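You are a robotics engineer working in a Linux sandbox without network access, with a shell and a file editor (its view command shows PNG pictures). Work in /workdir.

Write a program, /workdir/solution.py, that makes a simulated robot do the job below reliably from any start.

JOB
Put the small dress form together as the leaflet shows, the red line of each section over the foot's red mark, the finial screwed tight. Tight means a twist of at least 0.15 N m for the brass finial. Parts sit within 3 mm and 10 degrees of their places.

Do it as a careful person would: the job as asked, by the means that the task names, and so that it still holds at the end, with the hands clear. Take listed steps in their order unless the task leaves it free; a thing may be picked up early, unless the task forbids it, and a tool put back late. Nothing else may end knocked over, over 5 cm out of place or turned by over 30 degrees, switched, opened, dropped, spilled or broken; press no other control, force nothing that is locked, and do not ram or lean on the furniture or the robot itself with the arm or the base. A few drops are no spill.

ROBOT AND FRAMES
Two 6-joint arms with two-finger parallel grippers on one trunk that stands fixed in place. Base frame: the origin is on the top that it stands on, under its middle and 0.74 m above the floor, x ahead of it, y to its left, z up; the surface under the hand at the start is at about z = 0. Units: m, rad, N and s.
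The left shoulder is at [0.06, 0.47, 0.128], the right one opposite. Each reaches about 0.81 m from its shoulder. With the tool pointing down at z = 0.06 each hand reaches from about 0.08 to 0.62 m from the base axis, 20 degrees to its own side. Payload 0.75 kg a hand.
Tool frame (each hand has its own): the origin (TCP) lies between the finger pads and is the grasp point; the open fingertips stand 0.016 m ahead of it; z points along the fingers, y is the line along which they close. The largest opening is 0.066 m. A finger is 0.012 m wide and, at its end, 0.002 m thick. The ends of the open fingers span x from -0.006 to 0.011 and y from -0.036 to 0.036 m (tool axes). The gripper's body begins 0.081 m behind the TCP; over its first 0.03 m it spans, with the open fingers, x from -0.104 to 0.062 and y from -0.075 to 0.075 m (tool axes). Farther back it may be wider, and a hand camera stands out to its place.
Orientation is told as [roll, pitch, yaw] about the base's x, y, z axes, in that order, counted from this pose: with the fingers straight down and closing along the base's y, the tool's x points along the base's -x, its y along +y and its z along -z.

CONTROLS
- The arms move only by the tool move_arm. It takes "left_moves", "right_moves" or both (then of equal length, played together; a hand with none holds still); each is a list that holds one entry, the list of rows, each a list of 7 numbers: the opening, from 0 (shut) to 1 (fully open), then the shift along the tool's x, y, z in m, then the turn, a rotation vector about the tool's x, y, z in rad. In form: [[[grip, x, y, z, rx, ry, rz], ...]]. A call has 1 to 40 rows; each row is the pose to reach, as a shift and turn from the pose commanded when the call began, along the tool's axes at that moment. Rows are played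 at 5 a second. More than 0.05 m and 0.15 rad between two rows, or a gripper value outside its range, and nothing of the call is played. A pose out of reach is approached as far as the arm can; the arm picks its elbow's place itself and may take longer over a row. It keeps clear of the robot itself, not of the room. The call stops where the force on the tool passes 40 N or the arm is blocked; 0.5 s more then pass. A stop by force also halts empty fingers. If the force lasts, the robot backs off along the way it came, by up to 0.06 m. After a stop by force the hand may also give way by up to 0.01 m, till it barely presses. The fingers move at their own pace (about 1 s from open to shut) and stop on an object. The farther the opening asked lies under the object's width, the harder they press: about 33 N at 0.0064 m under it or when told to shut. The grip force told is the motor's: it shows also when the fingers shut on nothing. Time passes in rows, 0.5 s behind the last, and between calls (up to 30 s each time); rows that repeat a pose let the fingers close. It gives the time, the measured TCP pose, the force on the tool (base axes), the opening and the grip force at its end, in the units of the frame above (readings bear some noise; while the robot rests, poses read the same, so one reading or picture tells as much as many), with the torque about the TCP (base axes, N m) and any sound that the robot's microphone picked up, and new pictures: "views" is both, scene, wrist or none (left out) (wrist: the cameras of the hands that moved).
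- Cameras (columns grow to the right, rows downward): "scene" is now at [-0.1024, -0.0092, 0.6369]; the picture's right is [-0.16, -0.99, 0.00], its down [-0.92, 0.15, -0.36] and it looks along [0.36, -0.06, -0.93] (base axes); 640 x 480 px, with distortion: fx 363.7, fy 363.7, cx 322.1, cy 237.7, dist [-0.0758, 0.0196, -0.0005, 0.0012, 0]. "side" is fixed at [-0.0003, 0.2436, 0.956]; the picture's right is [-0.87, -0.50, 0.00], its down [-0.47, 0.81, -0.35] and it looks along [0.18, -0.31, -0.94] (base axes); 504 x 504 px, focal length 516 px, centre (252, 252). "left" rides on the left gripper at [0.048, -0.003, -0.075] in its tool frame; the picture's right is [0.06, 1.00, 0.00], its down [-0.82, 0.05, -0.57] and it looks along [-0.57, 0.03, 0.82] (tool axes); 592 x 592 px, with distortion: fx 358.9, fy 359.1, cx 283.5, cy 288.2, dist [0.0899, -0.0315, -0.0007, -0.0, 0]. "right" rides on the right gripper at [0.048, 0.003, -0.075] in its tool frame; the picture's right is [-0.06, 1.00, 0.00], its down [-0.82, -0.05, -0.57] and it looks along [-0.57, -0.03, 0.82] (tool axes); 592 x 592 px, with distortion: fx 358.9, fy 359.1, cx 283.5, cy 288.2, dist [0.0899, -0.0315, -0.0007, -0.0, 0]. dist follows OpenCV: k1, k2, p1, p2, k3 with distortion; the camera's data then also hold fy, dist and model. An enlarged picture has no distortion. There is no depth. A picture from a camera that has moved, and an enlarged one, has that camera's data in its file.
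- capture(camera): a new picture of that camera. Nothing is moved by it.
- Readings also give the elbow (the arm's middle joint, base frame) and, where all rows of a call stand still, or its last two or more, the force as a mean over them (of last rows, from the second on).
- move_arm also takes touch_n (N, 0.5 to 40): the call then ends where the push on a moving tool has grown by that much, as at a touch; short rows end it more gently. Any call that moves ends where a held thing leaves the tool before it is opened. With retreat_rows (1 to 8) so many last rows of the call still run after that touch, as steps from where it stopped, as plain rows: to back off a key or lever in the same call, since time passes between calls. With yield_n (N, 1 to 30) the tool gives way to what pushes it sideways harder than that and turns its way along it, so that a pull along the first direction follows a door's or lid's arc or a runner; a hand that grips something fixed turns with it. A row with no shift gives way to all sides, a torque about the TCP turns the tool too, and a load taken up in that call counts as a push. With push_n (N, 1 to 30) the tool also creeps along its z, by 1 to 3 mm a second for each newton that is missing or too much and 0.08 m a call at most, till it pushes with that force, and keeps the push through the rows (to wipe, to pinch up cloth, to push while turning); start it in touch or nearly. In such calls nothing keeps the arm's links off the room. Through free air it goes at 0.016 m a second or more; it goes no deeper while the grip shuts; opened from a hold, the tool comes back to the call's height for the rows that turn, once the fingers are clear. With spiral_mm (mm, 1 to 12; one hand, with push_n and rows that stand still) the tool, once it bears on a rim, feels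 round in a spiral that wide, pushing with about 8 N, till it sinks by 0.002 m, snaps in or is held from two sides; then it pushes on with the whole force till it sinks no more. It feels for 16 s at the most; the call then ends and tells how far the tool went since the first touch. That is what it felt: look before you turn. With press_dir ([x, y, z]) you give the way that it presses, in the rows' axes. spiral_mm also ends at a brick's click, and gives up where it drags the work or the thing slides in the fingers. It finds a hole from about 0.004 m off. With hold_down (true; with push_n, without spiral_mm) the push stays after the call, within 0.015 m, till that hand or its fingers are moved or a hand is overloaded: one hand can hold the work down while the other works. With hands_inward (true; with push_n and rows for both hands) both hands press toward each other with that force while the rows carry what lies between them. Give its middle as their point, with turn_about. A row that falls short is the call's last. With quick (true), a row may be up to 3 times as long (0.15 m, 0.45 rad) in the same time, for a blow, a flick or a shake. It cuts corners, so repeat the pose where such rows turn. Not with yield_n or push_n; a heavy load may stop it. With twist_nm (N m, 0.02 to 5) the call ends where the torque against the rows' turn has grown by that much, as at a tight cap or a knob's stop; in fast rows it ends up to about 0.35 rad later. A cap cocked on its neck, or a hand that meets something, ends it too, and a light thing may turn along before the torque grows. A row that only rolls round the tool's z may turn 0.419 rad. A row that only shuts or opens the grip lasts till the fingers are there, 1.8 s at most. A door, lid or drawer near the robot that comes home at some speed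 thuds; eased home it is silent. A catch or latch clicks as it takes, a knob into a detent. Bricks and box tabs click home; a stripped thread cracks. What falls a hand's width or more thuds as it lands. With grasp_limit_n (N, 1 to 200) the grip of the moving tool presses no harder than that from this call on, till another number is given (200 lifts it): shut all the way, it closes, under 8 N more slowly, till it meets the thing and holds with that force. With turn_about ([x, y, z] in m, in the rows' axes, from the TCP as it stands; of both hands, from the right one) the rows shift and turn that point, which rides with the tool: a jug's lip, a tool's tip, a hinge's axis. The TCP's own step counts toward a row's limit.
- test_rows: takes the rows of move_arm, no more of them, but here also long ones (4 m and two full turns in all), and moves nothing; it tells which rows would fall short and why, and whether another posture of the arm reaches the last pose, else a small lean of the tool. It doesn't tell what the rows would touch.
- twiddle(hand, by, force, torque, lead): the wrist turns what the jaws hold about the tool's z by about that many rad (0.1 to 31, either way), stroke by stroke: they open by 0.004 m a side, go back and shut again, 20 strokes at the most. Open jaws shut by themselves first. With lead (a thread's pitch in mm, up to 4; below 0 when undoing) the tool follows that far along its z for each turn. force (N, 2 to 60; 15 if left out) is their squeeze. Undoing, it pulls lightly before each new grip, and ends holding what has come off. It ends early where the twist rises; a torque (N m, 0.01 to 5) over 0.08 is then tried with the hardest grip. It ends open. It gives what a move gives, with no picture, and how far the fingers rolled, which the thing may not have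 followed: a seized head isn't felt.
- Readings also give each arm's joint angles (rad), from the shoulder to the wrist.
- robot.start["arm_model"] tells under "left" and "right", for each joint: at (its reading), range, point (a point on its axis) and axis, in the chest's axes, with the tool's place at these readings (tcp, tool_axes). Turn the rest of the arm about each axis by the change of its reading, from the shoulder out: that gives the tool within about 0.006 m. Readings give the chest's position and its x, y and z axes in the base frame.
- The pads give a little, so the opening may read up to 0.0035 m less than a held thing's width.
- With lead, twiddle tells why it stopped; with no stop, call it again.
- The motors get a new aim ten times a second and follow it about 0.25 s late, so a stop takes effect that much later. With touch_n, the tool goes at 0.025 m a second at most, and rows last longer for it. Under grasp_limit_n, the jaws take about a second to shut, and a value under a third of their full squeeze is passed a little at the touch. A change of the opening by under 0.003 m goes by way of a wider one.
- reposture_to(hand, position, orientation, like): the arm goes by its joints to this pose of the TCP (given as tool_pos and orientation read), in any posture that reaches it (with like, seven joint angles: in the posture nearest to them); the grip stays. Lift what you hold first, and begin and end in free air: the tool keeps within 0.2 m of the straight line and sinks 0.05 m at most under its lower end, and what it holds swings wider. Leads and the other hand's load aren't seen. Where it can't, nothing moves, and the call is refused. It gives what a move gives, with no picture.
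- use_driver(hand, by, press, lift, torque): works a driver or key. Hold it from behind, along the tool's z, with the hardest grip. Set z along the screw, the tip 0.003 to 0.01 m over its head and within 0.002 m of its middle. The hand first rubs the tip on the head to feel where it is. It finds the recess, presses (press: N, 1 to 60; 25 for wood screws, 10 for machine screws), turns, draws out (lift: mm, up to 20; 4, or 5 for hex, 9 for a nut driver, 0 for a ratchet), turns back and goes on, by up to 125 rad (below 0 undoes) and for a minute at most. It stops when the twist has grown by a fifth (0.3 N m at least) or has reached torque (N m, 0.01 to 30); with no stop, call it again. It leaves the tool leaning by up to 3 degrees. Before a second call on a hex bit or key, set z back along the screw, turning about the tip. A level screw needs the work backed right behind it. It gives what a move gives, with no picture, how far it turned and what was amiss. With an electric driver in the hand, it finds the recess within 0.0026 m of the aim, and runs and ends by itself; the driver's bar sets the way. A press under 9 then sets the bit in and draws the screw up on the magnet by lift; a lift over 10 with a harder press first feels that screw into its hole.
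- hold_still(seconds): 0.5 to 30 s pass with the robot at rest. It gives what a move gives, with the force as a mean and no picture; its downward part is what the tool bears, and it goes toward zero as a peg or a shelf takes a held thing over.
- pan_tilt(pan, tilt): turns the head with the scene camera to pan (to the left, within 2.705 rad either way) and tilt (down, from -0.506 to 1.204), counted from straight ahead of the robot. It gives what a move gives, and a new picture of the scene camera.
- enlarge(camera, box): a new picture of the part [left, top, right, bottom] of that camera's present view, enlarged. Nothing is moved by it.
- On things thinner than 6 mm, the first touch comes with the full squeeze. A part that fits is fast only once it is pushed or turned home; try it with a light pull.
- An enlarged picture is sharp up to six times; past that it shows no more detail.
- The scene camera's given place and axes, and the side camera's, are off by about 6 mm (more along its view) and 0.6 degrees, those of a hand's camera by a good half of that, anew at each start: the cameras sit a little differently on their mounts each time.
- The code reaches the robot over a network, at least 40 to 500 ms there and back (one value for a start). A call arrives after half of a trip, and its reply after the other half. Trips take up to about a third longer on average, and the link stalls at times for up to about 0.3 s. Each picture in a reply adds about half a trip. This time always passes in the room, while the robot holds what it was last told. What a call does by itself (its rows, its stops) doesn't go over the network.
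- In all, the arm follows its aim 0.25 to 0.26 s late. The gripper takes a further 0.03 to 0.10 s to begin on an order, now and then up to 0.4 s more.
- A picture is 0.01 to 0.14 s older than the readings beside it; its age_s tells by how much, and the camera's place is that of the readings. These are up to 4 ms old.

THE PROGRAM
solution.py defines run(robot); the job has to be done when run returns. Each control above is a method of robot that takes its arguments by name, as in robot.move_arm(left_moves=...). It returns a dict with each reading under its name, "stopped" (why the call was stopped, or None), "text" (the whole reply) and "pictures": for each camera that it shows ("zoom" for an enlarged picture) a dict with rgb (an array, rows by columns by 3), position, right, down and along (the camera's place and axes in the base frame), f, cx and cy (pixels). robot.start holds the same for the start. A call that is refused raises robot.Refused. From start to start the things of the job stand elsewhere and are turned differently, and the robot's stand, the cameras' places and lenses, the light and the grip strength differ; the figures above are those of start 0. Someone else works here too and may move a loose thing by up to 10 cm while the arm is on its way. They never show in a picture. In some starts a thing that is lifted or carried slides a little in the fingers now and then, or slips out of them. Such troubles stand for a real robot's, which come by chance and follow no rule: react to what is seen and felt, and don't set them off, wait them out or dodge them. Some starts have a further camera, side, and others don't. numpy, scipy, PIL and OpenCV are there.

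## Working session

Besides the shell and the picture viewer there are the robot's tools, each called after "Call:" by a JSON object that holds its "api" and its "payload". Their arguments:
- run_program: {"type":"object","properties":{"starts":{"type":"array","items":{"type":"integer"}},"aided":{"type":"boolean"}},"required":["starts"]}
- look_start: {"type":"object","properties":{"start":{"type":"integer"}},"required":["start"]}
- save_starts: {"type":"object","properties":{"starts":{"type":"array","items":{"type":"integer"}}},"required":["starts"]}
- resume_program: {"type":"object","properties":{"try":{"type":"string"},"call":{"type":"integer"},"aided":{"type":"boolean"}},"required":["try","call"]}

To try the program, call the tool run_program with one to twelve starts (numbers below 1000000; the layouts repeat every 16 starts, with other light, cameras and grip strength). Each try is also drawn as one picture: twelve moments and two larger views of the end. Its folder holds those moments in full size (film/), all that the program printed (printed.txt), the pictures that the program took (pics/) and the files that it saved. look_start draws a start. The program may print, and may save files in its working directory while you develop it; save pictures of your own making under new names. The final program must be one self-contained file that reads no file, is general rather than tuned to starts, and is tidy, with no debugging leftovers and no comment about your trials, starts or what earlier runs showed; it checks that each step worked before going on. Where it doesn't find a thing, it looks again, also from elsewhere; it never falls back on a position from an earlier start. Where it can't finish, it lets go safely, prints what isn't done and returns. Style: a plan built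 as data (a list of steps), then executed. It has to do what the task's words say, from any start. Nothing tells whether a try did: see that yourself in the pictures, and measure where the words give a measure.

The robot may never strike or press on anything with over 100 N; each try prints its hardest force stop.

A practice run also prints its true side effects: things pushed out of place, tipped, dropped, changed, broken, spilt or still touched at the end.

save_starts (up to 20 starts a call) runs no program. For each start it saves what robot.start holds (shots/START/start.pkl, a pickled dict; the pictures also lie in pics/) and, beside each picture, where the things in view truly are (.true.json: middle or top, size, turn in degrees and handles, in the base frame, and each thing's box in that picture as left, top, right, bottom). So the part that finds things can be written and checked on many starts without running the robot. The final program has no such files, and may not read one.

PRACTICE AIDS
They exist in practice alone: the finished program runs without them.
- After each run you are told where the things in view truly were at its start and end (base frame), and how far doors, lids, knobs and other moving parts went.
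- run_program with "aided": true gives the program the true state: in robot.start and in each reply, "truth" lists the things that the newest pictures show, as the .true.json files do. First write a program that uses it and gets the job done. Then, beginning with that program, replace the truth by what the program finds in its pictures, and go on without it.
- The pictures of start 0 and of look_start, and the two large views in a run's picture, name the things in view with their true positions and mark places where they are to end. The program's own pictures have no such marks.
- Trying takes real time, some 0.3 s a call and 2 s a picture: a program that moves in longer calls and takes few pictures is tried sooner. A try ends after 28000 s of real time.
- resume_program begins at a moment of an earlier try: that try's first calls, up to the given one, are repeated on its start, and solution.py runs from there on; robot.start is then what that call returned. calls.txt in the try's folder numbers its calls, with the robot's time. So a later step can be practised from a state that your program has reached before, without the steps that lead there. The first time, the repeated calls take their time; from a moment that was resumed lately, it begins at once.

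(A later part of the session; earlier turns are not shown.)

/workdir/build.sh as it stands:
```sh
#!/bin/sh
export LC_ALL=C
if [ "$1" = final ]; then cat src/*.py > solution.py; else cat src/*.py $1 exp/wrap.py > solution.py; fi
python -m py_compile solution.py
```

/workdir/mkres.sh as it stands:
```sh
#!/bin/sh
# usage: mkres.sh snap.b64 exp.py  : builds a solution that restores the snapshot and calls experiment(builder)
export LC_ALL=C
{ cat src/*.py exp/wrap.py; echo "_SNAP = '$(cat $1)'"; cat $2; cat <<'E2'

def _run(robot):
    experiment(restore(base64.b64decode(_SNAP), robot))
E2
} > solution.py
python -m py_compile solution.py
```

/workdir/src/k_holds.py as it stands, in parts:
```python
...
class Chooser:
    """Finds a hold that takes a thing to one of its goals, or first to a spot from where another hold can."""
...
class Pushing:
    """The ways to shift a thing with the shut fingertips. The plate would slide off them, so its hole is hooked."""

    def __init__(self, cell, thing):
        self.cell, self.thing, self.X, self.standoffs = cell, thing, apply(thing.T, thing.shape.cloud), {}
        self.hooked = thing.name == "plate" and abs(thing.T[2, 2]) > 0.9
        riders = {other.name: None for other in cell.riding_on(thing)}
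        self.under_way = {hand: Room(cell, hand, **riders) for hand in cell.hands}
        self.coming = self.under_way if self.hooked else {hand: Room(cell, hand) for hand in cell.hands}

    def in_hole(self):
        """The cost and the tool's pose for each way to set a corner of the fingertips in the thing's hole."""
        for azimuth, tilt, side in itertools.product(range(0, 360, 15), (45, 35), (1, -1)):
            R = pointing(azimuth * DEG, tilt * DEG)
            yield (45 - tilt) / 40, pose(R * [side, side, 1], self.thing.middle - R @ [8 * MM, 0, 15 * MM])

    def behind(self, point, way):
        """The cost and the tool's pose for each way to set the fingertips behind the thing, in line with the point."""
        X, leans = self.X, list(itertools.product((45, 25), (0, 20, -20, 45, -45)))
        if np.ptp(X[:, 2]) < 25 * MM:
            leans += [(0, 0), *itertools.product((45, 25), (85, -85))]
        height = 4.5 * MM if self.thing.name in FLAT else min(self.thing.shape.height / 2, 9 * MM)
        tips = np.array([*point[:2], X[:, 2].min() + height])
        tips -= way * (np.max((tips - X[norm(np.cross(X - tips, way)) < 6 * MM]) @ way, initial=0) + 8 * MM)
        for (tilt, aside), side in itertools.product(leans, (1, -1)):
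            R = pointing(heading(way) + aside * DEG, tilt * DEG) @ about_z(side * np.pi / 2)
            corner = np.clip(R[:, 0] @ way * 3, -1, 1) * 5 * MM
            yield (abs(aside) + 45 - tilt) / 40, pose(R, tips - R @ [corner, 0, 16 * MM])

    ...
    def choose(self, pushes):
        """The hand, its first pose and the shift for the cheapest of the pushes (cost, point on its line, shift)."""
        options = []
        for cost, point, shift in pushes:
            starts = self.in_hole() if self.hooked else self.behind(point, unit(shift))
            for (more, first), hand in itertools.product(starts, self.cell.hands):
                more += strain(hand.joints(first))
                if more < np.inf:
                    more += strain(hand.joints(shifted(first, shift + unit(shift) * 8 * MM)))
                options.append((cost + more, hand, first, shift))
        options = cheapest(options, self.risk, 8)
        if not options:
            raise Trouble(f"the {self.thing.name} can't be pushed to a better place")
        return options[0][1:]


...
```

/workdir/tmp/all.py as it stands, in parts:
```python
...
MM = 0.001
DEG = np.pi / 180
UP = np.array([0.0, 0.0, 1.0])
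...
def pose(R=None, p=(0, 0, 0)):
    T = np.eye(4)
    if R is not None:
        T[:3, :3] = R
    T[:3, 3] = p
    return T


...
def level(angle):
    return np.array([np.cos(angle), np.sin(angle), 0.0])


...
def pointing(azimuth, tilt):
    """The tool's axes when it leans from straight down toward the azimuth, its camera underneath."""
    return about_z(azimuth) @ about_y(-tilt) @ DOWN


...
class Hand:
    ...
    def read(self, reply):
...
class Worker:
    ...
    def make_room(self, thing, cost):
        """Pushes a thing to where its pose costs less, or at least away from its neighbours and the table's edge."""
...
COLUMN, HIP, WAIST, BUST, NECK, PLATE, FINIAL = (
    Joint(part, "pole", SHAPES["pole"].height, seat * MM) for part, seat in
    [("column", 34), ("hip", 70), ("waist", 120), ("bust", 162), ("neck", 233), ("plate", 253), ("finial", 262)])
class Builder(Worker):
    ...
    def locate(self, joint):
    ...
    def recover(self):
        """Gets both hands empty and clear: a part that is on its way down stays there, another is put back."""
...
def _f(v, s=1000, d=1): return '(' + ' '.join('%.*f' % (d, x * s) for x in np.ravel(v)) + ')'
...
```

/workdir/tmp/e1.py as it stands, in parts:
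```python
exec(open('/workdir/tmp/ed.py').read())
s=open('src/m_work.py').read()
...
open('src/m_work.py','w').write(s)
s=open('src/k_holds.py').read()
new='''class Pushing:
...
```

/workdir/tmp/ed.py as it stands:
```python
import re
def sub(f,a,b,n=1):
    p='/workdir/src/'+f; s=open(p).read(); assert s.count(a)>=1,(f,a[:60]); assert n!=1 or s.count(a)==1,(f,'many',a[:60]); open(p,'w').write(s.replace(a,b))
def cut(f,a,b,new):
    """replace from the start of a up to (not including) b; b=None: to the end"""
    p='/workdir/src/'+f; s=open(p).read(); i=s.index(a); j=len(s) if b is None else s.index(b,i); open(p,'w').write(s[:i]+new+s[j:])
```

```bash
cd /workdir && export LC_ALL=C OMP_NUM_THREADS=1 && cat > tmp/e2.py <<'E'
exec(open('/workdir/tmp/ed.py').read())
s=open('src/k_holds.py').read()
a=s.index('    def in_hole(self)'); b=s.index('    def behind(self')
s=s[:a]+'''    def on_top(self):
        """The cost and the tool's pose for each way to set a corner of the fingertips in the hole or on its rim."""
        for azimuth, tilt, side, rim in itertools.product(range(0, 360, 15), (45, 35), (1, -1), (0, 1)):
            R = pointing(azimuth * DEG, tilt * DEG)
            spot = self.thing.middle + rim * (UP * 1.5 - level(azimuth * DEG) * 13) * MM
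            yield (45 - tilt) / 40 + 3 * rim, pose(R * [side, side, 1], spot - R @ [8 * MM, 0, 15 * MM])

'''+s[b:]
s=s.replace('self.in_hole()','self.on_top()').replace('self.hooked','self.dragged').replace("The plate would slide off them, so its hole is hooked.","The plate would slide off them, so it is dragged.")
open('src/k_holds.py','w').write(s)
E
python tmp/e2.py && cat > tmp/x.py <<'E'
def experiment(b):
    _ot=Pushing.on_top
    Pushing.on_top=lambda self:((c,T) for c,T in _ot(self) if c>=3)
    t=b.things['plate']; b.locate(PLATE)
    for k in range(2):
        try:
            ch=Chooser(b.cell,t); b.make_room(t,ch.cost_of_taking); b.locate(PLATE); print(_f(t.middle))
        except Trouble as e: print(e); b.recover()
E
./mkres.sh tmp/blob.b64 tmp/x.py
```

```text
(no output)
```

Call:
{"api": "resume_program", "payload": {"try": "034_start109", "call": 233, "aided": true}}

```text
start 109: the program ran to its end; ended at 663 s after 40 calls; force stops 0; side effects: none; picture: runs/036_start109/film.png
truly, at the start (base frame, m): iron foot middle [0.142, -0.014, 0.02], turned 26.0 degrees; square pole middle [0.202, -0.316, 0.028], turned 100.0 degrees; wooden column middle [0.334, -0.108, 0.018], turned 44.0 degrees; hip section middle [0.192, 0.313, 0.033], turned 6.0 degrees; waist section middle [0.104, 0.119, 0.028], turned 89.0 degrees; bust section middle [0.3, 0.065, 0.036], turned -110.0 degrees; neck piece middle [0.126, -0.228, 0.018], turned -91.0 degrees; neck plate middle [0.047, 0.348, 0.005], turned 96.0 degrees; brass finial middle [0.226, 0.094, 0.015], turned 169.0 degrees; dress form leaflet middle [0.48, -0.084, 0.133], turned -93.0 degrees; pole board middle [0.193, -0.257, 0.011], turned -80.0 degrees; section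 board middle [0.158, 0.22, 0.004], turned -90.0 degrees; yellow t-shirt middle [0.372, -0.494, 0.009], its own corners (two of the hem, then the upper outer ends) [[0.438, -0.373, 0.002], [0.431, -0.374, 0.016], [0.509, -0.475, 0.009], [0.519, -0.485, 0.01]], the middle of its top edge [0.276, -0.397, 0.023], 32% lying open; pink scarf middle [0.395, 0.458, 0.018], its own corners [[0.434, 0.434, 0.001], [0.495, 0.54, 0.001], [0.3, 0.551, 0.001], [0.266, 0.391, 0.001]], 37% lying open
truly, at the end (base frame, m): iron foot middle [0.142, -0.014, 0.02], turned 26.0 degrees; square pole middle [0.142, -0.015, 0.146], turned -154.0 degrees; hip section middle [0.142, -0.014, 0.105], turned 26.0 degrees; waist section middle [0.143, -0.015, 0.151], turned 26.0 degrees; bust section middle [0.144, -0.018, 0.208], turned 24.0 degrees; neck piece middle [0.143, -0.015, 0.253], turned -64.0 degrees; neck plate middle [0.023, 0.338, 0.005], turned 87.0 degrees; brass finial middle [0.226, 0.094, 0.015], turned 169.0 degrees; pink scarf middle [0.395, 0.458, 0.018], its own corners [[0.434, 0.434, 0.001], [0.495, 0.54, 0.001], [0.3, 0.551, 0.001], [0.266, 0.391, 0.001]], 37% lying open; yellow t-shirt middle [0.372, -0.494, 0.009], its own corners (two of the hem, then the upper outer ends) [[0.438, -0.373, 0.002], [0.431, -0.374, 0.016], [0.509, -0.475, 0.009], [0.519, -0.485, 0.01]], the middle of its top edge [0.276, -0.397, 0.023], 32% lying open; pole board middle [0.193, -0.257, 0.011], turned -80.0 degrees; section board middle [0.158, 0.22, 0.004], turned -90.0 degrees; dress form leaflet middle [0.48, -0.084, 0.133], turned -93.0 degrees
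(61.5 342.9 4.5)
(33.8 334.3 4.5)
calls 40 real 117s cpu 21s troubles 0
```

```bash
cd /workdir; grep -v " see " runs/036_start109/notes.txt | head -50 | cut -c1-130
```

```text
  0 CHECK_TABLE 0s
  2 MAKE_ROOM plate  3s
  2 PUSH plate  7s
  2   push left (65.6 331.0 22.8) (-0.3 0.5 -0.8) (80.0 0.0 0.0)
  3   grip left 0.0 -> 0.0
  4   move left 1 to (81 305 68) err (0.1 1.6 0.2)(-0.1 -0.1 0.1) F (-0 1 0)
  6   move left 1 to (66 329 24) err (0.2 -1.4 0.9)(0.1 0.2 -0.0) F (2 -2 6)
  7   move left 1 to (66 330 24) err (0.4 -1.4 1.1)(-0.6 0.0 -0.0) F (-2 1 3)
  8   move left 1 to (66 330 24) err (0.2 -0.7 1.0)(-0.4 0.1 -0.1) F (1 -0 10)
  9   move left 1 to (154 331 22) err (-0.0 0.6 -0.8)(0.2 0.0 0.0) F (0 1 -0)
 10   move left 1 to (153 330 23) err (-0.7 -1.0 0.3)(0.2 0.1 -0.3) F (-0 -0 0)
 11   move left 1 to (159 309 54) err (0.0 -0.7 -1.4)(0.2 -0.1 0.1) F (0 -2 0)
 12   move left 1 to (330 469 278) err (0.1 -0.8 -0.6)(-0.1 -0.1 0.0) F (0 -0 -1)
 13   grip left 66.0 -> 66.0
 13 CHECK_TABLE 48s
 21    cand plate 0.79
 22   find plate True (61 341 8) tilt 0
 22 MAKE_ROOM plate  60s
 22 PUSH plate  63s
 22   push left (52.5 327.3 22.3) (0.4 0.6 -0.7) (-58.0 -15.5 0.0)
 23   grip left 0.0 -> 0.0
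 24   move left 1 to (34 293 61) err (0.5 -0.4 -0.2)(0.1 0.1 0.1) F (0 0 -1)
 26   move left 1 to (52 328 22) err (-0.2 0.7 -0.3)(-0.0 -0.0 0.2) F (1 0 0)
 27   move left 1 to (-13 310 23) err (0.5 0.8 0.4)(0.2 0.0 -0.1) F (0 -0 -0)
 28   move left 1 to (-13 309 22) err (0.3 -0.3 -0.3)(-0.0 0.1 0.0) F (-0 -0 -1)
 29   move left 1 to (-21 285 50) err (1.6 -0.4 0.1)(-0.1 0.0 -0.3) F (0 1 -0)
 30   move left 1 to (329 469 278) err (-0.8 -0.7 -0.1)(-0.2 -0.1 0.0) F (0 0 2)
 31   grip left 66.0 -> 65.8
 31 CHECK_TABLE 104s
 39    cand plate 0.81
 40   find plate True (33 333 7) tilt 0
```

```bash
cd /workdir && export LC_ALL=C && ./build.sh && awk 'length>120{print FILENAME": "FNR}' src/*.py
```

```text
(no output)
```

Call:
{"api": "run_program", "payload": {"starts": [118,119,120,121,122,123,124,125,126,127,128,129], "aided": false}}

```text
start 118: the program ran to its end; ended at 1090 s after 372 calls; force stops 0; side effects: none; picture: runs/037_start118/film.png
truly, at the start (base frame, m): iron foot middle [0.155, 0.012, 0.02], turned 168.0 degrees; square pole middle [0.184, -0.249, 0.028], turned 99.0 degrees; wooden column middle [0.113, -0.146, 0.026], turned -9.0 degrees; hip section middle [0.215, 0.297, 0.033], turned 150.0 degrees; waist section middle [0.076, 0.143, 0.021], turned -147.0 degrees; bust section middle [0.024, 0.23, 0.044], turned -1.0 degrees; neck piece middle [0.323, 0.097, 0.01], turned 77.0 degrees; neck plate middle [0.341, 0.163, 0.005], turned 38.0 degrees; brass finial middle [0.231, -0.104, 0.023], turned -180.0 degrees; dress form leaflet middle [0.533, -0.074, 0.133], turned -76.0 degrees; pole board middle [0.176, -0.189, 0.011], turned -81.0 degrees; section board middle [0.158, 0.27, 0.004], turned -90.0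 degrees; yellow t-shirt middle [0.372, -0.444, 0.009], its own corners (two of the hem, then the upper outer ends) [[0.438, -0.323, 0.002], [0.431, -0.325, 0.016], [0.509, -0.425, 0.009], [0.518, -0.435, 0.01]], the middle of its top edge [0.276, -0.347, 0.023], 32% lying open; pink scarf middle [0.395, 0.508, 0.018], its own corners [[0.434, 0.483, 0.001], [0.495, 0.59, 0.001], [0.3, 0.601, 0.001], [0.266, 0.441, 0.001]], 37% lying open
truly, at the end (base frame, m): iron foot middle [0.176, 0.051, 0.02], turned 165.0 degrees; square pole middle [0.176, 0.051, 0.146], turned -107.0 degrees; wooden column middle [0.176, 0.051, 0.062], turned 73.0 degrees; hip section middle [0.176, 0.05, 0.105], turned 163.0 degrees; waist section middle [0.177, 0.052, 0.151], turned 165.0 degrees; bust section middle [0.177, 0.056, 0.207], turned 163.0 degrees; neck piece middle [0.176, 0.051, 0.252], turned 163.0 degrees; neck plate middle [0.177, 0.052, 0.267], turned 162.0 degrees; brass finial middle [0.176, 0.051, 0.286], turned -137.0 degrees; pink scarf middle [0.395, 0.508, 0.018], its own corners [[0.434, 0.483, 0.001], [0.495, 0.59, 0.001], [0.3, 0.601, 0.001], [0.266, 0.441, 0.001]], 37% lying open; yellow t-shirt middle [0.372, -0.444, 0.009], its own corners (two of the hem, then the upper outer ends) [[0.438, -0.323, 0.002], [0.431, -0.325, 0.016], [0.509, -0.425, 0.009], [0.518, -0.435, 0.01]], the middle of its top edge [0.276, -0.347, 0.023], 32% lying open; section board middle [0.158, 0.27, 0.004], turned -90.0 degrees; pole board middle [0.176, -0.189, 0.011], turned -81.0 degrees
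Trying to slide on the waist section: there is no room to take the waist.
The dress form is put together.
calls 372 real 1994s cpu 213s troubles 1

start 119: the program ran to its end; ended at 1143 s after 458 calls; force stops 0; side effects: none; picture: runs/037_start119/film.png
truly, at the start (base frame, m): iron foot middle [0.19, 0.004, 0.02], turned -91.0 degrees; square pole middle [0.176, -0.299, 0.028], turned 94.0 degrees; wooden column middle [0.206, -0.098, 0.018], turned -160.0 degrees; hip section middle [0.088, 0.298, 0.033], turned 69.0 degrees; waist section middle [0.079, 0.141, 0.029], turned 113.0 degrees; bust section middle [0.301, 0.058, 0.036], turned -81.0 degrees; neck piece middle [0.165, 0.096, 0.01], turned 173.0 degrees; neck plate middle [-0.006, 0.195, 0.005], turned -71.0 degrees; brass finial middle [0.291, -0.029, 0.015], turned -83.0 degrees; dress form leaflet middle [0.487, -0.108, 0.133], turned -89.0 degrees; section board middle [0.158, 0.22, 0.004], turned -90.0 degrees; pole board middle [0.173, -0.239, 0.011], turned -86.0 degrees; pink scarf middle [0.395, 0.458, 0.018], its own corners [[0.434, 0.433, 0.001], [0.495, 0.54, 0.001], [0.3, 0.551, 0.001], [0.266, 0.391, 0.001]], 37% lying open
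truly, at the end (base frame, m): iron foot middle [0.169, 0.043, 0.02], turned -90.0 degrees; square pole middle [0.169, 0.043, 0.146], turned -178.0 degrees; wooden column middle [0.17, 0.043, 0.062], turned -90.0 degrees; hip section middle [0.171, 0.043, 0.105], turned -90.0 degrees; waist section middle [0.169, 0.043, 0.151], turned -90.0 degrees; bust section middle [0.166, 0.043, 0.207], turned -90.0 degrees; neck piece middle [0.17, 0.043, 0.252], turned -90.0 degrees; neck plate middle [0.17, 0.043, 0.267], turned 90.0 degrees; brass finial middle [0.169, 0.043, 0.286], turned 130.0 degrees; pink scarf middle [0.395, 0.458, 0.018], its own corners [[0.434, 0.433, 0.001], [0.495, 0.54, 0.001], [0.3, 0.551, 0.001], [0.266, 0.391, 0.001]], 37% lying open; yellow t-shirt middle [0.372, -0.494, 0.009], its own corners (two of the hem, then the upper outer ends) [[0.438, -0.373, 0.002], [0.431, -0.375, 0.016], [0.509, -0.475, 0.009], [0.518, -0.485, 0.01]], the middle of its top edge [0.276, -0.397, 0.023], 32% lying open; pole board middle [0.173, -0.239, 0.011], turned -86.0 degrees; section board middle [0.158, 0.22, 0.004], turned -90.0 degrees; dress form leaflet middle [0.487, -0.108, 0.133], turned -89.0 degrees
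Trying to slide on the hip section: the left hand was stopped in row 9 (left hand): the held thing left the tool; the commanded pose is now the measured one.
Trying to slide on the waist section: the left hand was stopped in row 10 (left hand): the held thing left the tool; the commanded pose is now the measured one.
The dress form is put together.
calls 458 real 1989s cpu 179s troubles 2

start 120: the program ran to its end; ended at 1734 s after 547 calls; force stops 0; side effects: none; picture: runs/037_start120/film.png
truly, at the start (base frame, m): iron foot middle [0.188, -0.06, 0.02], turned -90.0 degrees; square pole middle [0.124, -0.331, 0.028], turned 78.0 degrees; wooden column middle [0.277, -0.051, 0.018], turned 1.0 degrees; hip section middle [0.071, 0.33, 0.025], turned -18.0 degrees; waist section middle [0.027, 0.17, 0.029], turned 22.0 degrees; bust section middle [0.197, 0.211, 0.044], turned -173.0 degrees; neck piece middle [0.232, 0.034, 0.01], turned -175.0 degrees; neck plate middle [0.179, 0.081, 0.013], turned -169.0 degrees; brass finial middle [0.016, -0.109, 0.015], turned 9.0 degrees; yellow t-shirt middle [0.372, -0.544, 0.009], its own corners (two of the hem, then the upper outer ends) [[0.438, -0.423, 0.002], [0.431, -0.425, 0.016], [0.509, -0.525, 0.009], [0.518, -0.535, 0.01]], the middle of its top edge [0.276, -0.447, 0.023], 32% lying open; dress form leaflet middle [0.449, -0.095, 0.133], turned -93.0 degrees; section board middle [0.162, 0.171, 0.004], turned -87.0 degrees; pink scarf middle [0.395, 0.408, 0.018], its own corners [[0.434, 0.383, 0.001], [0.495, 0.49, 0.001], [0.3, 0.501, 0.001], [0.266, 0.341, 0.001]], 37% lying open; pole board middle [0.138, -0.273, 0.011], turned -102.0 degrees
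truly, at the end (base frame, m): iron foot middle [0.19, -0.059, 0.02], turned -91.0 degrees; square pole middle [0.19, -0.06, 0.146], turned 179.0 degrees; wooden column middle [0.191, -0.06, 0.062], turned -1.0 degrees; hip section middle [0.192, -0.059, 0.105], turned -91.0 degrees; waist section middle [0.19, -0.059, 0.151], turned -91.0 degrees; bust section middle [0.311, 0.252, 0.026], turned 165.0 degrees; neck piece middle [0.232, 0.034, 0.01], turned -175.0 degrees; neck plate middle [0.179, 0.081, 0.013], turned -169.0 degrees; brass finial middle [0.016, -0.109, 0.015], turned 9.0 degrees; pink scarf middle [0.395, 0.408, 0.018], its own corners [[0.434, 0.383, 0.001], [0.495, 0.49, 0.001], [0.3, 0.501, 0.001], [0.266, 0.341, 0.001]], 37% lying open; yellow t-shirt middle [0.372, -0.544, 0.009], its own corners (two of the hem, then the upper outer ends) [[0.438, -0.423, 0.002], [0.431, -0.425, 0.016], [0.509, -0.525, 0.009], [0.518, -0.535, 0.01]], the middle of its top edge [0.276, -0.447, 0.023], 32% lying open; pole board middle [0.138, -0.273, 0.011], turned -102.0 degrees; section board middle [0.162, 0.171, 0.004], turned -87.0 degrees; dress form leaflet middle [0.449, -0.095, 0.133], turned -93.0 degrees
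Trying to slide on the hip section: the left hand was stopped in row 15 (left hand): the held thing left the tool; the commanded pose is now the measured one.
Trying to slide on the bust section: the bust isn't seen in the fingers.
Trying to slide on the bust section: the bust isn't found.
Trying to slide on the bust section: the bust isn't where it was.
Trying to slide on the bust section: the bust can't be pushed to a better place.
Trying to slide on the bust section: the bust can't be pushed to a better place.
Trying to slide on the bust section: the bust can't be pushed to a better place.
Trying to slide on the bust section: the bust can't be pushed to a better place.
Trying to slide on the bust section: the bust can't be pushed to a better place.
Trying to slide on the bust section: the bust can't be pushed to a better place.
Trying to slide on the bust section: the bust can't be pushed to a better place.
Trying to slide on the bust section: the bust can't be pushed to a better place.
Trying to slide on the bust section: the bust can't be pushed to a better place.
Not done: slide on the bust section; slide on the neck piece; slide on the neck plate; screw the finial on; look the form over.
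calls 547 real 2878s cpu 586s troubles 14

start 121: the program ran to its end; ended at 1446 s after 535 calls; force stops 0; side effects: none; picture: runs/037_start121/film.png
truly, at the start (base frame, m): iron foot middle [0.193, 0.003, 0.02], turned -92.0 degrees; square pole middle [0.155, -0.239, 0.028], turned 88.0 degrees; wooden column middle [0.179, 0.112, 0.018], turned 7.0 degrees; hip section middle [0.05, 0.303, 0.033], turned 68.0 degrees; waist section middle [0.091, 0.188, 0.027], turned -74.0 degrees; bust section middle [0.225, 0.287, 0.044], turned -91.0 degrees; neck piece middle [0.189, -0.304, 0.01], turned 143.0 degrees; neck plate middle [0.331, 0.219, 0.005], turned -179.0 degrees; brass finial middle [0.155, -0.062, 0.013], turned 100.0 degrees; dress form leaflet middle [0.521, -0.053, 0.133], turned -80.0 degrees; pole board middle [0.159, -0.179, 0.011], turned -92.0 degrees; section board middle [0.152, 0.289, 0.004], turned -94.0 degrees; yellow t-shirt middle [0.372, -0.444, 0.009], its own corners (two of the hem, then the upper outer ends) [[0.438, -0.323, 0.002], [0.431, -0.325, 0.016], [0.509, -0.425, 0.009], [0.518, -0.435, 0.01]], the middle of its top edge [0.276, -0.347, 0.023], 32% lying open
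truly, at the end (base frame, m): iron foot middle [0.173, 0.041, 0.02], turned -88.0 degrees; square pole middle [0.172, 0.041, 0.146], turned -176.0 degrees; wooden column middle [0.172, 0.041, 0.062], turned 92.0 degrees; hip section middle [0.173, 0.041, 0.105], turned -89.0 degrees; waist section middle [0.172, 0.041, 0.151], turned -91.0 degrees; bust section middle [0.168, 0.041, 0.207], turned -88.0 degrees; neck piece middle [0.173, 0.041, 0.252], turned -87.0 degrees; neck plate middle [0.173, 0.041, 0.267], turned -88.0 degrees; brass finial middle [0.172, 0.041, 0.286], turned -31.0 degrees; yellow t-shirt middle [0.372, -0.444, 0.009], its own corners (two of the hem, then the upper outer ends) [[0.438, -0.323, 0.002], [0.431, -0.325, 0.016], [0.509, -0.425, 0.009], [0.518, -0.435, 0.01]], the middle of its top edge [0.276, -0.347, 0.023], 32% lying open; pink scarf middle [0.395, 0.508, 0.018], its own corners [[0.434, 0.483, 0.001], [0.495, 0.59, 0.001], [0.3, 0.601, 0.001], [0.266, 0.441, 0.001]], 37% lying open; section board middle [0.152, 0.289, 0.004], turned -94.0 degrees; pole board middle [0.159, -0.179, 0.011], turned -92.0 degrees
Trying to slide on the hip section: the hip isn't where it was.
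Trying to screw the finial on: there is no room to take the finial.
The dress form is put together.
calls 535 real 2517s cpu 390s troubles 2

start 122: the program ran to its end; ended at 535 s after 114 calls; force stops 0; side effects: form column is still touched; picture: runs/037_start122/film.png
truly, at the start (base frame, m): iron foot middle [0.26, -0.044, 0.02], turned -142.0 degrees; square pole middle [0.117, -0.286, 0.028], turned 90.0 degrees; wooden column middle [0.118, 0.063, 0.018], turned -149.0 degrees; hip section middle [0.167, 0.177, 0.033], turned -14.0 degrees; waist section middle [0.008, 0.185, 0.027], turned 30.0 degrees; bust section middle [0.157, 0.299, 0.044], turned -11.0 degrees; neck piece middle [0.164, -0.349, 0.01], turned -28.0 degrees; neck plate middle [0.249, 0.091, 0.005], turned 38.0 degrees; brass finial middle [0.069, -0.237, 0.023], turned -68.0 degrees; pink scarf middle [0.395, 0.458, 0.018], its own corners [[0.434, 0.433, 0.001], [0.495, 0.54, 0.001], [0.3, 0.551, 0.001], [0.266, 0.391, 0.001]], 37% lying open; yellow t-shirt middle [0.372, -0.494, 0.009], its own corners (two of the hem, then the upper outer ends) [[0.438, -0.373, 0.002], [0.431, -0.375, 0.016], [0.509, -0.475, 0.009], [0.518, -0.485, 0.01]], the middle of its top edge [0.276, -0.397, 0.023], 32% lying open; pole board middle [0.119, -0.226, 0.011], turned -90.0 degrees; dress form leaflet middle [0.55, -0.129, 0.133], turned -81.0 degrees
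truly, at the end (base frame, m): iron foot middle [0.26, -0.044, 0.02], turned -142.0 degrees; square pole middle [0.26, -0.044, 0.146], turned -142.0 degrees; wooden column middle [0.037, 0.044, 0.016], turned 56.0 degrees; hip section middle [0.168, 0.179, 0.033], turned -13.0 degrees; waist section middle [0.008, 0.185, 0.027], turned 30.0 degrees; bust section middle [0.157, 0.299, 0.044], turned -11.0 degrees; neck piece middle [0.164, -0.349, 0.01], turned -28.0 degrees; neck plate middle [0.249, 0.091, 0.005], turned 38.0 degrees; brass finial middle [0.069, -0.237, 0.023], turned -68.0 degrees; yellow t-shirt middle [0.372, -0.494, 0.009], its own corners (two of the hem, then the upper outer ends) [[0.438, -0.373, 0.002], [0.431, -0.375, 0.016], [0.509, -0.475, 0.009], [0.518, -0.485, 0.01]], the middle of its top edge [0.276, -0.397, 0.023], 32% lying open; pink scarf middle [0.395, 0.458, 0.018], its own corners [[0.434, 0.433, 0.001], [0.495, 0.54, 0.001], [0.3, 0.551, 0.001], [0.266, 0.391, 0.001]], 37% lying open; section board middle [0.158, 0.22, 0.004], turned -90.0 degrees; pole board middle [0.119, -0.226, 0.011], turned -90.0 degrees; dress form leaflet middle [0.55, -0.129, 0.133], turned -81.0 degrees
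Trying to slide on the column: the right hand was stopped in row 22 (right hand): the held thing left the tool; the commanded pose is now the measured one.
Trying to slide on the column: the column can't be pushed to a better place.
Trying to slide on the column: the column can't be pushed to a better place.
Trying to slide on the column: the column can't be pushed to a better place.
Trying to slide on the column: the column can't be pushed to a better place.
Trying to slide on the column: the column can't be pushed to a better place.
Trying to slide on the column: the column can't be pushed to a better place.
Trying to slide on the column: the column can't be pushed to a better place.
Trying to slide on the column: the column can't be pushed to a better place.
Trying to slide on the column: the column can't be pushed to a better place.
Trying to slide on the column: the column can't be pushed to a better place.
Trying to slide on the column: the column can't be pushed to a better place.
Not done: slide on the column; slide on the hip section; slide on the waist section; slide on the bust section; slide on the neck piece; slide on the neck plate; screw the finial on; look the form over.
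calls 114 real 1303s cpu 375s troubles 12

start 123: the program ran to its end; ended at 1001 s after 413 calls; force stops 0; side effects: none; picture: runs/037_start123/film.png
truly, at the start (base frame, m): iron foot middle [0.181, -0.022, 0.02], turned -117.0 degrees; square pole middle [0.156, -0.34, 0.028], turned 90.0 degrees; wooden column middle [0.016, -0.184, 0.022], turned 124.0 degrees; hip section middle [0.312, -0.036, 0.025], turned -82.0 degrees; waist section middle [0.026, 0.123, 0.029], turned -112.0 degrees; bust section middle [0.155, 0.152, 0.044], turned 160.0 degrees; neck piece middle [0.323, -0.208, 0.01], turned 143.0 degrees; neck plate middle [0.297, 0.227, 0.013], turned 158.0 degrees; brass finial middle [0.17, -0.137, 0.015], turned -9.0 degrees; yellow t-shirt middle [0.372, -0.544, 0.009], its own corners (two of the hem, then the upper outer ends) [[0.438, -0.423, 0.002], [0.431, -0.425, 0.016], [0.509, -0.525, 0.009], [0.518, -0.535, 0.01]], the middle of its top edge [0.276, -0.447, 0.023], 32% lying open; dress form leaflet middle [0.49, -0.185, 0.133], turned -96.0 degrees; section board middle [0.163, 0.186, 0.004], turned -92.0 degrees; pole board middle [0.158, -0.28, 0.011], turned -90.0 degrees
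truly, at the end (base frame, m): iron foot middle [0.16, -0.047, 0.02], turned -121.0 degrees; square pole middle [0.159, -0.047, 0.146], turned -122.0 degrees; wooden column middle [0.16, -0.048, 0.062], turned 56.0 degrees; hip section middle [0.161, -0.048, 0.105], turned -124.0 degrees; waist section middle [0.159, -0.047, 0.151], turned -125.0 degrees; bust section middle [0.156, -0.045, 0.207], turned -124.0 degrees; neck piece middle [0.16, -0.047, 0.252], turned -124.0 degrees; neck plate middle [0.16, -0.047, 0.267], turned -125.0 degrees; brass finial middle [0.159, -0.047, 0.286], turned 8.0 degrees; pink scarf middle [0.395, 0.408, 0.018], its own corners [[0.434, 0.383, 0.001], [0.495, 0.49, 0.001], [0.3, 0.501, 0.001], [0.266, 0.341, 0.001]], 37% lying open; yellow t-shirt middle [0.372, -0.544, 0.009], its own corners (two of the hem, then the upper outer ends) [[0.438, -0.423, 0.002], [0.431, -0.425, 0.016], [0.509, -0.525, 0.009], [0.518, -0.535, 0.01]], the middle of its top edge [0.276, -0.447, 0.023], 32% lying open; dress form leaflet middle [0.49, -0.185, 0.133], turned -96.0 degrees; pole board middle [0.16, -0.278, 0.011], turned -90.0 degrees; section board middle [0.163, 0.186, 0.004], turned -92.0 degrees
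Trying to slide on the hip section: the hip isn't where it was.
The dress form is put together.
calls 413 real 1868s cpu 183s troubles 1

start 124: the program ran to its end; ended at 1069 s after 411 calls; force stops 0; side effects: none; picture: runs/037_start124/film.png
truly, at the start (base frame, m): iron foot middle [0.241, -0.036, 0.02], turned 30.0 degrees; square pole middle [0.156, -0.34, 0.028], turned 90.0 degrees; wooden column middle [0.22, -0.219, 0.026], turned 160.0 degrees; hip section middle [0.34, 0.142, 0.025], turned -97.0 degrees; waist section middle [0.102, 0.132, 0.029], turned 177.0 degrees; bust section middle [0.136, 0.281, 0.042], turned -79.0 degrees; neck piece middle [0.289, -0.21, 0.018], turned 115.0 degrees; neck plate middle [0.1, 0.014, 0.005], turned -17.0 degrees; brass finial middle [0.308, -0.161, 0.015], turned 83.0 degrees; yellow t-shirt middle [0.372, -0.544, 0.009], its own corners (two of the hem, then the upper outer ends) [[0.438, -0.423, 0.002], [0.431, -0.425, 0.016], [0.509, -0.525, 0.009], [0.518, -0.535, 0.01]], the middle of its top edge [0.276, -0.447, 0.023], 32% lying open; dress form leaflet middle [0.554, -0.238, 0.133], turned -91.0 degrees; section board middle [0.134, 0.177, 0.004], turned -93.0 degrees; pole board middle [0.158, -0.28, 0.011], turned -90.0 degrees
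truly, at the end (base frame, m): iron foot middle [0.223, -0.065, 0.02], turned 34.0 degrees; square pole middle [0.223, -0.066, 0.146], turned -145.0 degrees; wooden column middle [0.223, -0.065, 0.062], turned -145.0 degrees; hip section middle [0.223, -0.064, 0.105], turned 32.0 degrees; waist section middle [0.223, -0.066, 0.151], turned 33.0 degrees; bust section middle [0.225, -0.069, 0.207], turned 34.0 degrees; neck piece middle [0.223, -0.065, 0.252], turned 124.0 degrees; neck plate middle [0.223, -0.065, 0.267], turned -146.0 degrees; brass finial middle [0.223, -0.066, 0.286], turned 17.0 degrees; pink scarf middle [0.395, 0.408, 0.018], its own corners [[0.434, 0.383, 0.001], [0.495, 0.49, 0.001], [0.3, 0.501, 0.001], [0.266, 0.341, 0.001]], 37% lying open; yellow t-shirt middle [0.372, -0.544, 0.009], its own corners (two of the hem, then the upper outer ends) [[0.438, -0.423, 0.002], [0.431, -0.425, 0.016], [0.509, -0.525, 0.009], [0.518, -0.535, 0.01]], the middle of its top edge [0.276, -0.447, 0.023], 32% lying open; dress form leaflet middle [0.554, -0.238, 0.133], turned -91.0 degrees; pole board middle [0.158, -0.28, 0.011], turned -90.0 degrees; section board middle [0.134, 0.176, 0.004], turned -93.0 degrees
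The dress form is put together.
calls 411 real 1878s cpu 184s troubles 0

start 125: the program ran to its end; ended at 962 s after 403 calls; force stops 0; side effects: none; picture: runs/037_start125/film.png
truly, at the start (base frame, m): iron foot middle [0.142, -0.014, 0.02], turned 26.0 degrees; square pole middle [0.202, -0.316, 0.028], turned 100.0 degrees; wooden column middle [0.334, -0.108, 0.018], turned 44.0 degrees; hip section middle [0.192, 0.313, 0.033], turned 5.0 degrees; waist section middle [0.104, 0.119, 0.028], turned 89.0 degrees; bust section middle [0.3, 0.065, 0.036], turned -110.0 degrees; neck piece middle [0.126, -0.228, 0.018], turned -91.0 degrees; neck plate middle [0.048, 0.348, 0.005], turned 96.0 degrees; brass finial middle [0.226, 0.094, 0.015], turned 169.0 degrees; dress form leaflet middle [0.48, -0.084, 0.133], turned -93.0 degrees; pole board middle [0.193, -0.257, 0.011], turned -80.0 degrees; section board middle [0.158, 0.22, 0.004], turned -90.0 degrees; yellow t-shirt middle [0.372, -0.494, 0.009], its own corners (two of the hem, then the upper outer ends) [[0.438, -0.373, 0.002], [0.431, -0.375, 0.016], [0.509, -0.475, 0.009], [0.518, -0.485, 0.01]], the middle of its top edge [0.276, -0.397, 0.023], 32% lying open; pink scarf middle [0.395, 0.458, 0.018], its own corners [[0.434, 0.433, 0.001], [0.495, 0.54, 0.001], [0.3, 0.551, 0.001], [0.266, 0.391, 0.001]], 37% lying open
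truly, at the end (base frame, m): iron foot middle [0.124, -0.026, 0.02], turned 22.0 degrees; square pole middle [0.125, -0.026, 0.146], turned -157.0 degrees; wooden column middle [0.125, -0.026, 0.062], turned -158.0 degrees; hip section middle [0.124, -0.025, 0.105], turned 20.0 degrees; waist section middle [0.125, -0.027, 0.151], turned 22.0 degrees; bust section middle [0.127, -0.03, 0.207], turned 22.0 degrees; neck piece middle [0.125, -0.026, 0.252], turned -68.0 degrees; neck plate middle [0.125, -0.026, 0.267], turned -71.0 degrees; brass finial middle [0.125, -0.026, 0.286], turned -121.0 degrees; pink scarf middle [0.395, 0.458, 0.018], its own corners [[0.434, 0.433, 0.001], [0.495, 0.54, 0.001], [0.3, 0.551, 0.001], [0.266, 0.391, 0.001]], 37% lying open; yellow t-shirt middle [0.372, -0.494, 0.009], its own corners (two of the hem, then the upper outer ends) [[0.438, -0.373, 0.002], [0.431, -0.375, 0.016], [0.509, -0.475, 0.009], [0.518, -0.485, 0.01]], the middle of its top edge [0.276, -0.397, 0.023], 32% lying open; pole board middle [0.193, -0.257, 0.011], turned -80.0 degrees; section board middle [0.158, 0.22, 0.004], turned -90.0 degrees
The dress form is put together.
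calls 403 real 1768s cpu 183s troubles 0

start 126: the program ran to its end; ended at 937 s after 370 calls; force stops 0; side effects: none; picture: runs/037_start126/film.png
truly, at the start (base frame, m): iron foot middle [0.238, -0.02, 0.02], turned -3.0 degrees; square pole middle [0.144, -0.302, 0.028], turned 88.0 degrees; wooden column middle [0.277, -0.127, 0.018], turned -62.0 degrees; hip section middle [0.3, 0.271, 0.033], turned -37.0 degrees; waist section middle [0.093, 0.14, 0.029], turned 130.0 degrees; bust section middle [0.16, 0.246, 0.044], turned -92.0 degrees; neck piece middle [0.332, -0.193, 0.01], turned -126.0 degrees; neck plate middle [0.021, 0.322, 0.009], turned 159.0 degrees; brass finial middle [0.141, -0.166, 0.023], turned -170.0 degrees; dress form leaflet middle [0.508, -0.086, 0.133], turned -94.0 degrees; section board middle [0.163, 0.216, 0.004], turned -92.0 degrees; pole board middle [0.148, -0.242, 0.011], turned -92.0 degrees; yellow t-shirt middle [0.372, -0.494, 0.009], its own corners (two of the hem, then the upper outer ends) [[0.438, -0.373, 0.002], [0.431, -0.374, 0.016], [0.509, -0.475, 0.009], [0.519, -0.485, 0.01]], the middle of its top edge [0.276, -0.397, 0.023], 32% lying open
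truly, at the end (base frame, m): iron foot middle [0.217, -0.058, 0.02], turned -4.0 degrees; square pole middle [0.218, -0.058, 0.146], turned 84.0 degrees; wooden column middle [0.218, -0.058, 0.062], turned -99.0 degrees; hip section middle [0.218, -0.057, 0.105], turned -5.0 degrees; waist section middle [0.218, -0.058, 0.151], turned -7.0 degrees; bust section middle [0.217, -0.061, 0.207], turned -6.0 degrees; neck piece middle [0.218, -0.058, 0.252], turned -97.0 degrees; neck plate middle [0.218, -0.058, 0.267], turned -7.0 degrees; brass finial middle [0.218, -0.058, 0.286], turned 51.0 degrees; pink scarf middle [0.395, 0.458, 0.018], its own corners [[0.434, 0.434, 0.001], [0.495, 0.54, 0.001], [0.3, 0.551, 0.001], [0.266, 0.391, 0.001]], 37% lying open; yellow t-shirt middle [0.372, -0.494, 0.009], its own corners (two of the hem, then the upper outer ends) [[0.438, -0.373, 0.002], [0.431, -0.374, 0.016], [0.509, -0.475, 0.009], [0.519, -0.485, 0.01]], the middle of its top edge [0.276, -0.397, 0.023], 32% lying open; pole board middle [0.148, -0.242, 0.011], turned -92.0 degrees; section board middle [0.163, 0.216, 0.004], turned -92.0 degrees
Trying to slide on the column: the column isn't where it was.
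The dress form is put together.
calls 370 real 1720s cpu 173s troubles 1

start 127: the program ran to its end; ended at 917 s after 356 calls; force stops 0; side effects: none; picture: runs/037_start127/film.png
truly, at the start (base frame, m): iron foot middle [0.232, 0.035, 0.02], turned -113.0 degrees; square pole middle [0.123, -0.308, 0.028], turned 89.0 degrees; wooden column middle [0.212, -0.128, 0.018], turned 56.0 degrees; hip section middle [0.251, 0.2, 0.032], turned 29.0 degrees; waist section middle [-0.006, 0.241, 0.029], turned 99.0 degrees; bust section middle [0.182, 0.298, 0.044], turned 22.0 degrees; neck piece middle [0.244, -0.076, 0.01], turned -173.0 degrees; neck plate middle [0.096, 0.287, 0.013], turned -21.0 degrees; brass finial middle [0.071, -0.087, 0.015], turned 179.0 degrees; dress form leaflet middle [0.492, -0.169, 0.133], turned -90.0 degrees; pink scarf middle [0.345, 0.458, 0.018], its own corners [[0.384, 0.433, 0.001], [0.445, 0.54, 0.001], [0.25, 0.551, 0.001], [0.216, 0.391, 0.001]], 37% lying open; section board middle [0.108, 0.22, 0.004], turned -90.0 degrees; pole board middle [0.126, -0.248, 0.011], turned -91.0 degrees; yellow t-shirt middle [0.322, -0.494, 0.009], its own corners (two of the hem, then the upper outer ends) [[0.388, -0.373, 0.002], [0.381, -0.374, 0.016], [0.459, -0.475, 0.009], [0.469, -0.485, 0.01]], the middle of its top edge [0.226, -0.397, 0.023], 32% lying open
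truly, at the end (base frame, m): iron foot middle [0.214, 0.066, 0.02], turned -106.0 degrees; square pole middle [0.213, 0.066, 0.146], turned -105.0 degrees; wooden column middle [0.213, 0.066, 0.062], turned 72.0 degrees; hip section middle [0.215, 0.066, 0.105], turned -107.0 degrees; waist section middle [0.213, 0.067, 0.151], turned -108.0 degrees; bust section middle [0.21, 0.067, 0.207], turned -106.0 degrees; neck piece middle [0.213, 0.066, 0.252], turned 164.0 degrees; neck plate middle [0.213, 0.066, 0.267], turned 164.0 degrees; brass finial middle [0.213, 0.066, 0.286], turned -10.0 degrees; pink scarf middle [0.345, 0.458, 0.018], its own corners [[0.384, 0.433, 0.001], [0.445, 0.54, 0.001], [0.25, 0.551, 0.001], [0.216, 0.391, 0.001]], 37% lying open; yellow t-shirt middle [0.322, -0.494, 0.009], its own corners (two of the hem, then the upper outer ends) [[0.388, -0.373, 0.002], [0.381, -0.374, 0.016], [0.459, -0.475, 0.009], [0.469, -0.485, 0.01]], the middle of its top edge [0.226, -0.397, 0.023], 32% lying open; dress form leaflet middle [0.492, -0.169, 0.133], turned -90.0 degrees; pole board middle [0.126, -0.248, 0.011], turned -91.0 degrees; section board middle [0.108, 0.22, 0.004], turned -90.0 degrees
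The dress form is put together.
calls 356 real 1673s cpu 157s troubles 0

start 128: the program ran to its end; ended at 1014 s after 376 calls; force stops 0; side effects: none; picture: runs/037_start128/film.png
truly, at the start (base frame, m): iron foot middle [0.134, -0.019, 0.02], turned -90.0 degrees; square pole middle [0.156, -0.29, 0.028], turned 90.0 degrees; wooden column middle [0.215, -0.165, 0.026], turned -78.0 degrees; hip section middle [-0.014, 0.185, 0.025], turned 97.0 degrees; waist section middle [0.3, -0.067, 0.021], turned -41.0 degrees; bust section middle [0.201, 0.109, 0.041], turned 83.0 degrees; neck piece middle [0.103, 0.079, 0.01], turned 48.0 degrees; neck plate middle [0.352, 0.184, 0.005], turned 153.0 degrees; brass finial middle [0.078, -0.117, 0.015], turned -121.0 degrees; dress form leaflet middle [0.535, -0.107, 0.133], turned -85.0 degrees; yellow t-shirt middle [0.372, -0.494, 0.009], its own corners (two of the hem, then the upper outer ends) [[0.438, -0.373, 0.002], [0.431, -0.374, 0.016], [0.509, -0.475, 0.009], [0.519, -0.485, 0.01]], the middle of its top edge [0.276, -0.397, 0.023], 32% lying open; section board middle [0.158, 0.22, 0.004], turned -90.0 degrees; pole board middle [0.158, -0.23, 0.011], turned -90.0 degrees
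truly, at the end (base frame, m): iron foot middle [0.154, -0.057, 0.02], turned -87.0 degrees; square pole middle [0.154, -0.057, 0.146], turned 180.0 degrees; wooden column middle [0.154, -0.056, 0.062], turned 89.0 degrees; hip section middle [0.155, -0.056, 0.105], turned -91.0 degrees; waist section middle [0.153, -0.057, 0.151], turned -90.0 degrees; bust section middle [0.15, -0.057, 0.207], turned -91.0 degrees; neck piece middle [0.154, -0.057, 0.252], turned 87.0 degrees; neck plate middle [0.154, -0.057, 0.267], turned 177.0 degrees; brass finial middle [0.154, -0.057, 0.286], turned 69.0 degrees; pink scarf middle [0.395, 0.458, 0.018], its own corners [[0.434, 0.434, 0.001], [0.495, 0.54, 0.001], [0.3, 0.551, 0.001], [0.266, 0.391, 0.001]], 37% lying open; yellow t-shirt middle [0.372, -0.494, 0.009], its own corners (two of the hem, then the upper outer ends) [[0.438, -0.373, 0.002], [0.431, -0.374, 0.016], [0.509, -0.475, 0.009], [0.519, -0.485, 0.01]], the middle of its top edge [0.276, -0.397, 0.023], 32% lying open; pole board middle [0.158, -0.23, 0.011], turned -90.0 degrees; section board middle [0.158, 0.22, 0.004], turned -90.0 degrees
The dress form is put together.
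calls 376 real 1844s cpu 183s troubles 0

start 129: the program ran to its end; ended at 949 s after 410 calls; force stops 0; side effects: none; picture: runs/037_start129/film.png
truly, at the start (base frame, m): iron foot middle [0.19, -0.076, 0.02], turned -91.0 degrees; square pole middle [0.17, -0.336, 0.028], turned 94.0 degrees; wooden column middle [0.328, -0.132, 0.018], turned 52.0 degrees; hip section middle [0.345, 0.112, 0.031], turned -9.0 degrees; waist section middle [0.154, 0.091, 0.029], turned -9.0 degrees; bust section middle [0.074, 0.333, 0.036], turned -153.0 degrees; neck piece middle [0.11, -0.255, 0.018], turned 14.0 degrees; neck plate middle [0.24, 0.051, 0.005], turned -119.0 degrees; brass finial middle [0.074, -0.076, 0.015], turned 180.0 degrees; pink scarf middle [0.395, 0.408, 0.018], its own corners [[0.434, 0.383, 0.001], [0.495, 0.49, 0.001], [0.3, 0.501, 0.001], [0.266, 0.341, 0.001]], 37% lying open; yellow t-shirt middle [0.372, -0.544, 0.009], its own corners (two of the hem, then the upper outer ends) [[0.438, -0.423, 0.002], [0.431, -0.425, 0.016], [0.509, -0.525, 0.009], [0.518, -0.535, 0.01]], the middle of its top edge [0.276, -0.447, 0.023], 32% lying open; dress form leaflet middle [0.528, -0.174, 0.133], turned -110.0 degrees; pole board middle [0.167, -0.276, 0.011], turned -86.0 degrees; section board middle [0.203, 0.171, 0.004], turned -97.0 degrees
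truly, at the end (base frame, m): iron foot middle [0.19, -0.078, 0.02], turned -95.0 degrees; square pole middle [0.19, -0.078, 0.146], turned 176.0 degrees; wooden column middle [0.19, -0.078, 0.062], turned 85.0 degrees; hip section middle [0.191, -0.078, 0.105], turned -95.0 degrees; waist section middle [0.19, -0.079, 0.151], turned -95.0 degrees; bust section middle [0.186, -0.078, 0.207], turned -95.0 degrees; neck piece middle [0.19, -0.079, 0.252], turned 84.0 degrees; neck plate middle [0.19, -0.079, 0.267], turned -95.0 degrees; brass finial middle [0.19, -0.078, 0.286], turned 103.0 degrees; pink scarf middle [0.395, 0.408, 0.018], its own corners [[0.434, 0.383, 0.001], [0.495, 0.49, 0.001], [0.3, 0.501, 0.001], [0.266, 0.341, 0.001]], 37% lying open; yellow t-shirt middle [0.372, -0.544, 0.009], its own corners (two of the hem, then the upper outer ends) [[0.438, -0.423, 0.002], [0.431, -0.425, 0.016], [0.509, -0.525, 0.009], [0.518, -0.535, 0.01]], the middle of its top edge [0.276, -0.447, 0.023], 32% lying open; pole board middle [0.167, -0.276, 0.011], turned -86.0 degrees; dress form leaflet middle [0.528, -0.174, 0.133], turned -110.0 degrees; section board middle [0.203, 0.171, 0.004], turned -97.0 degrees
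Trying to slide on the bust section: the bust isn't seen in the fingers.
The dress form is put together.
calls 410 real 1760s cpu 184s troubles 2
```

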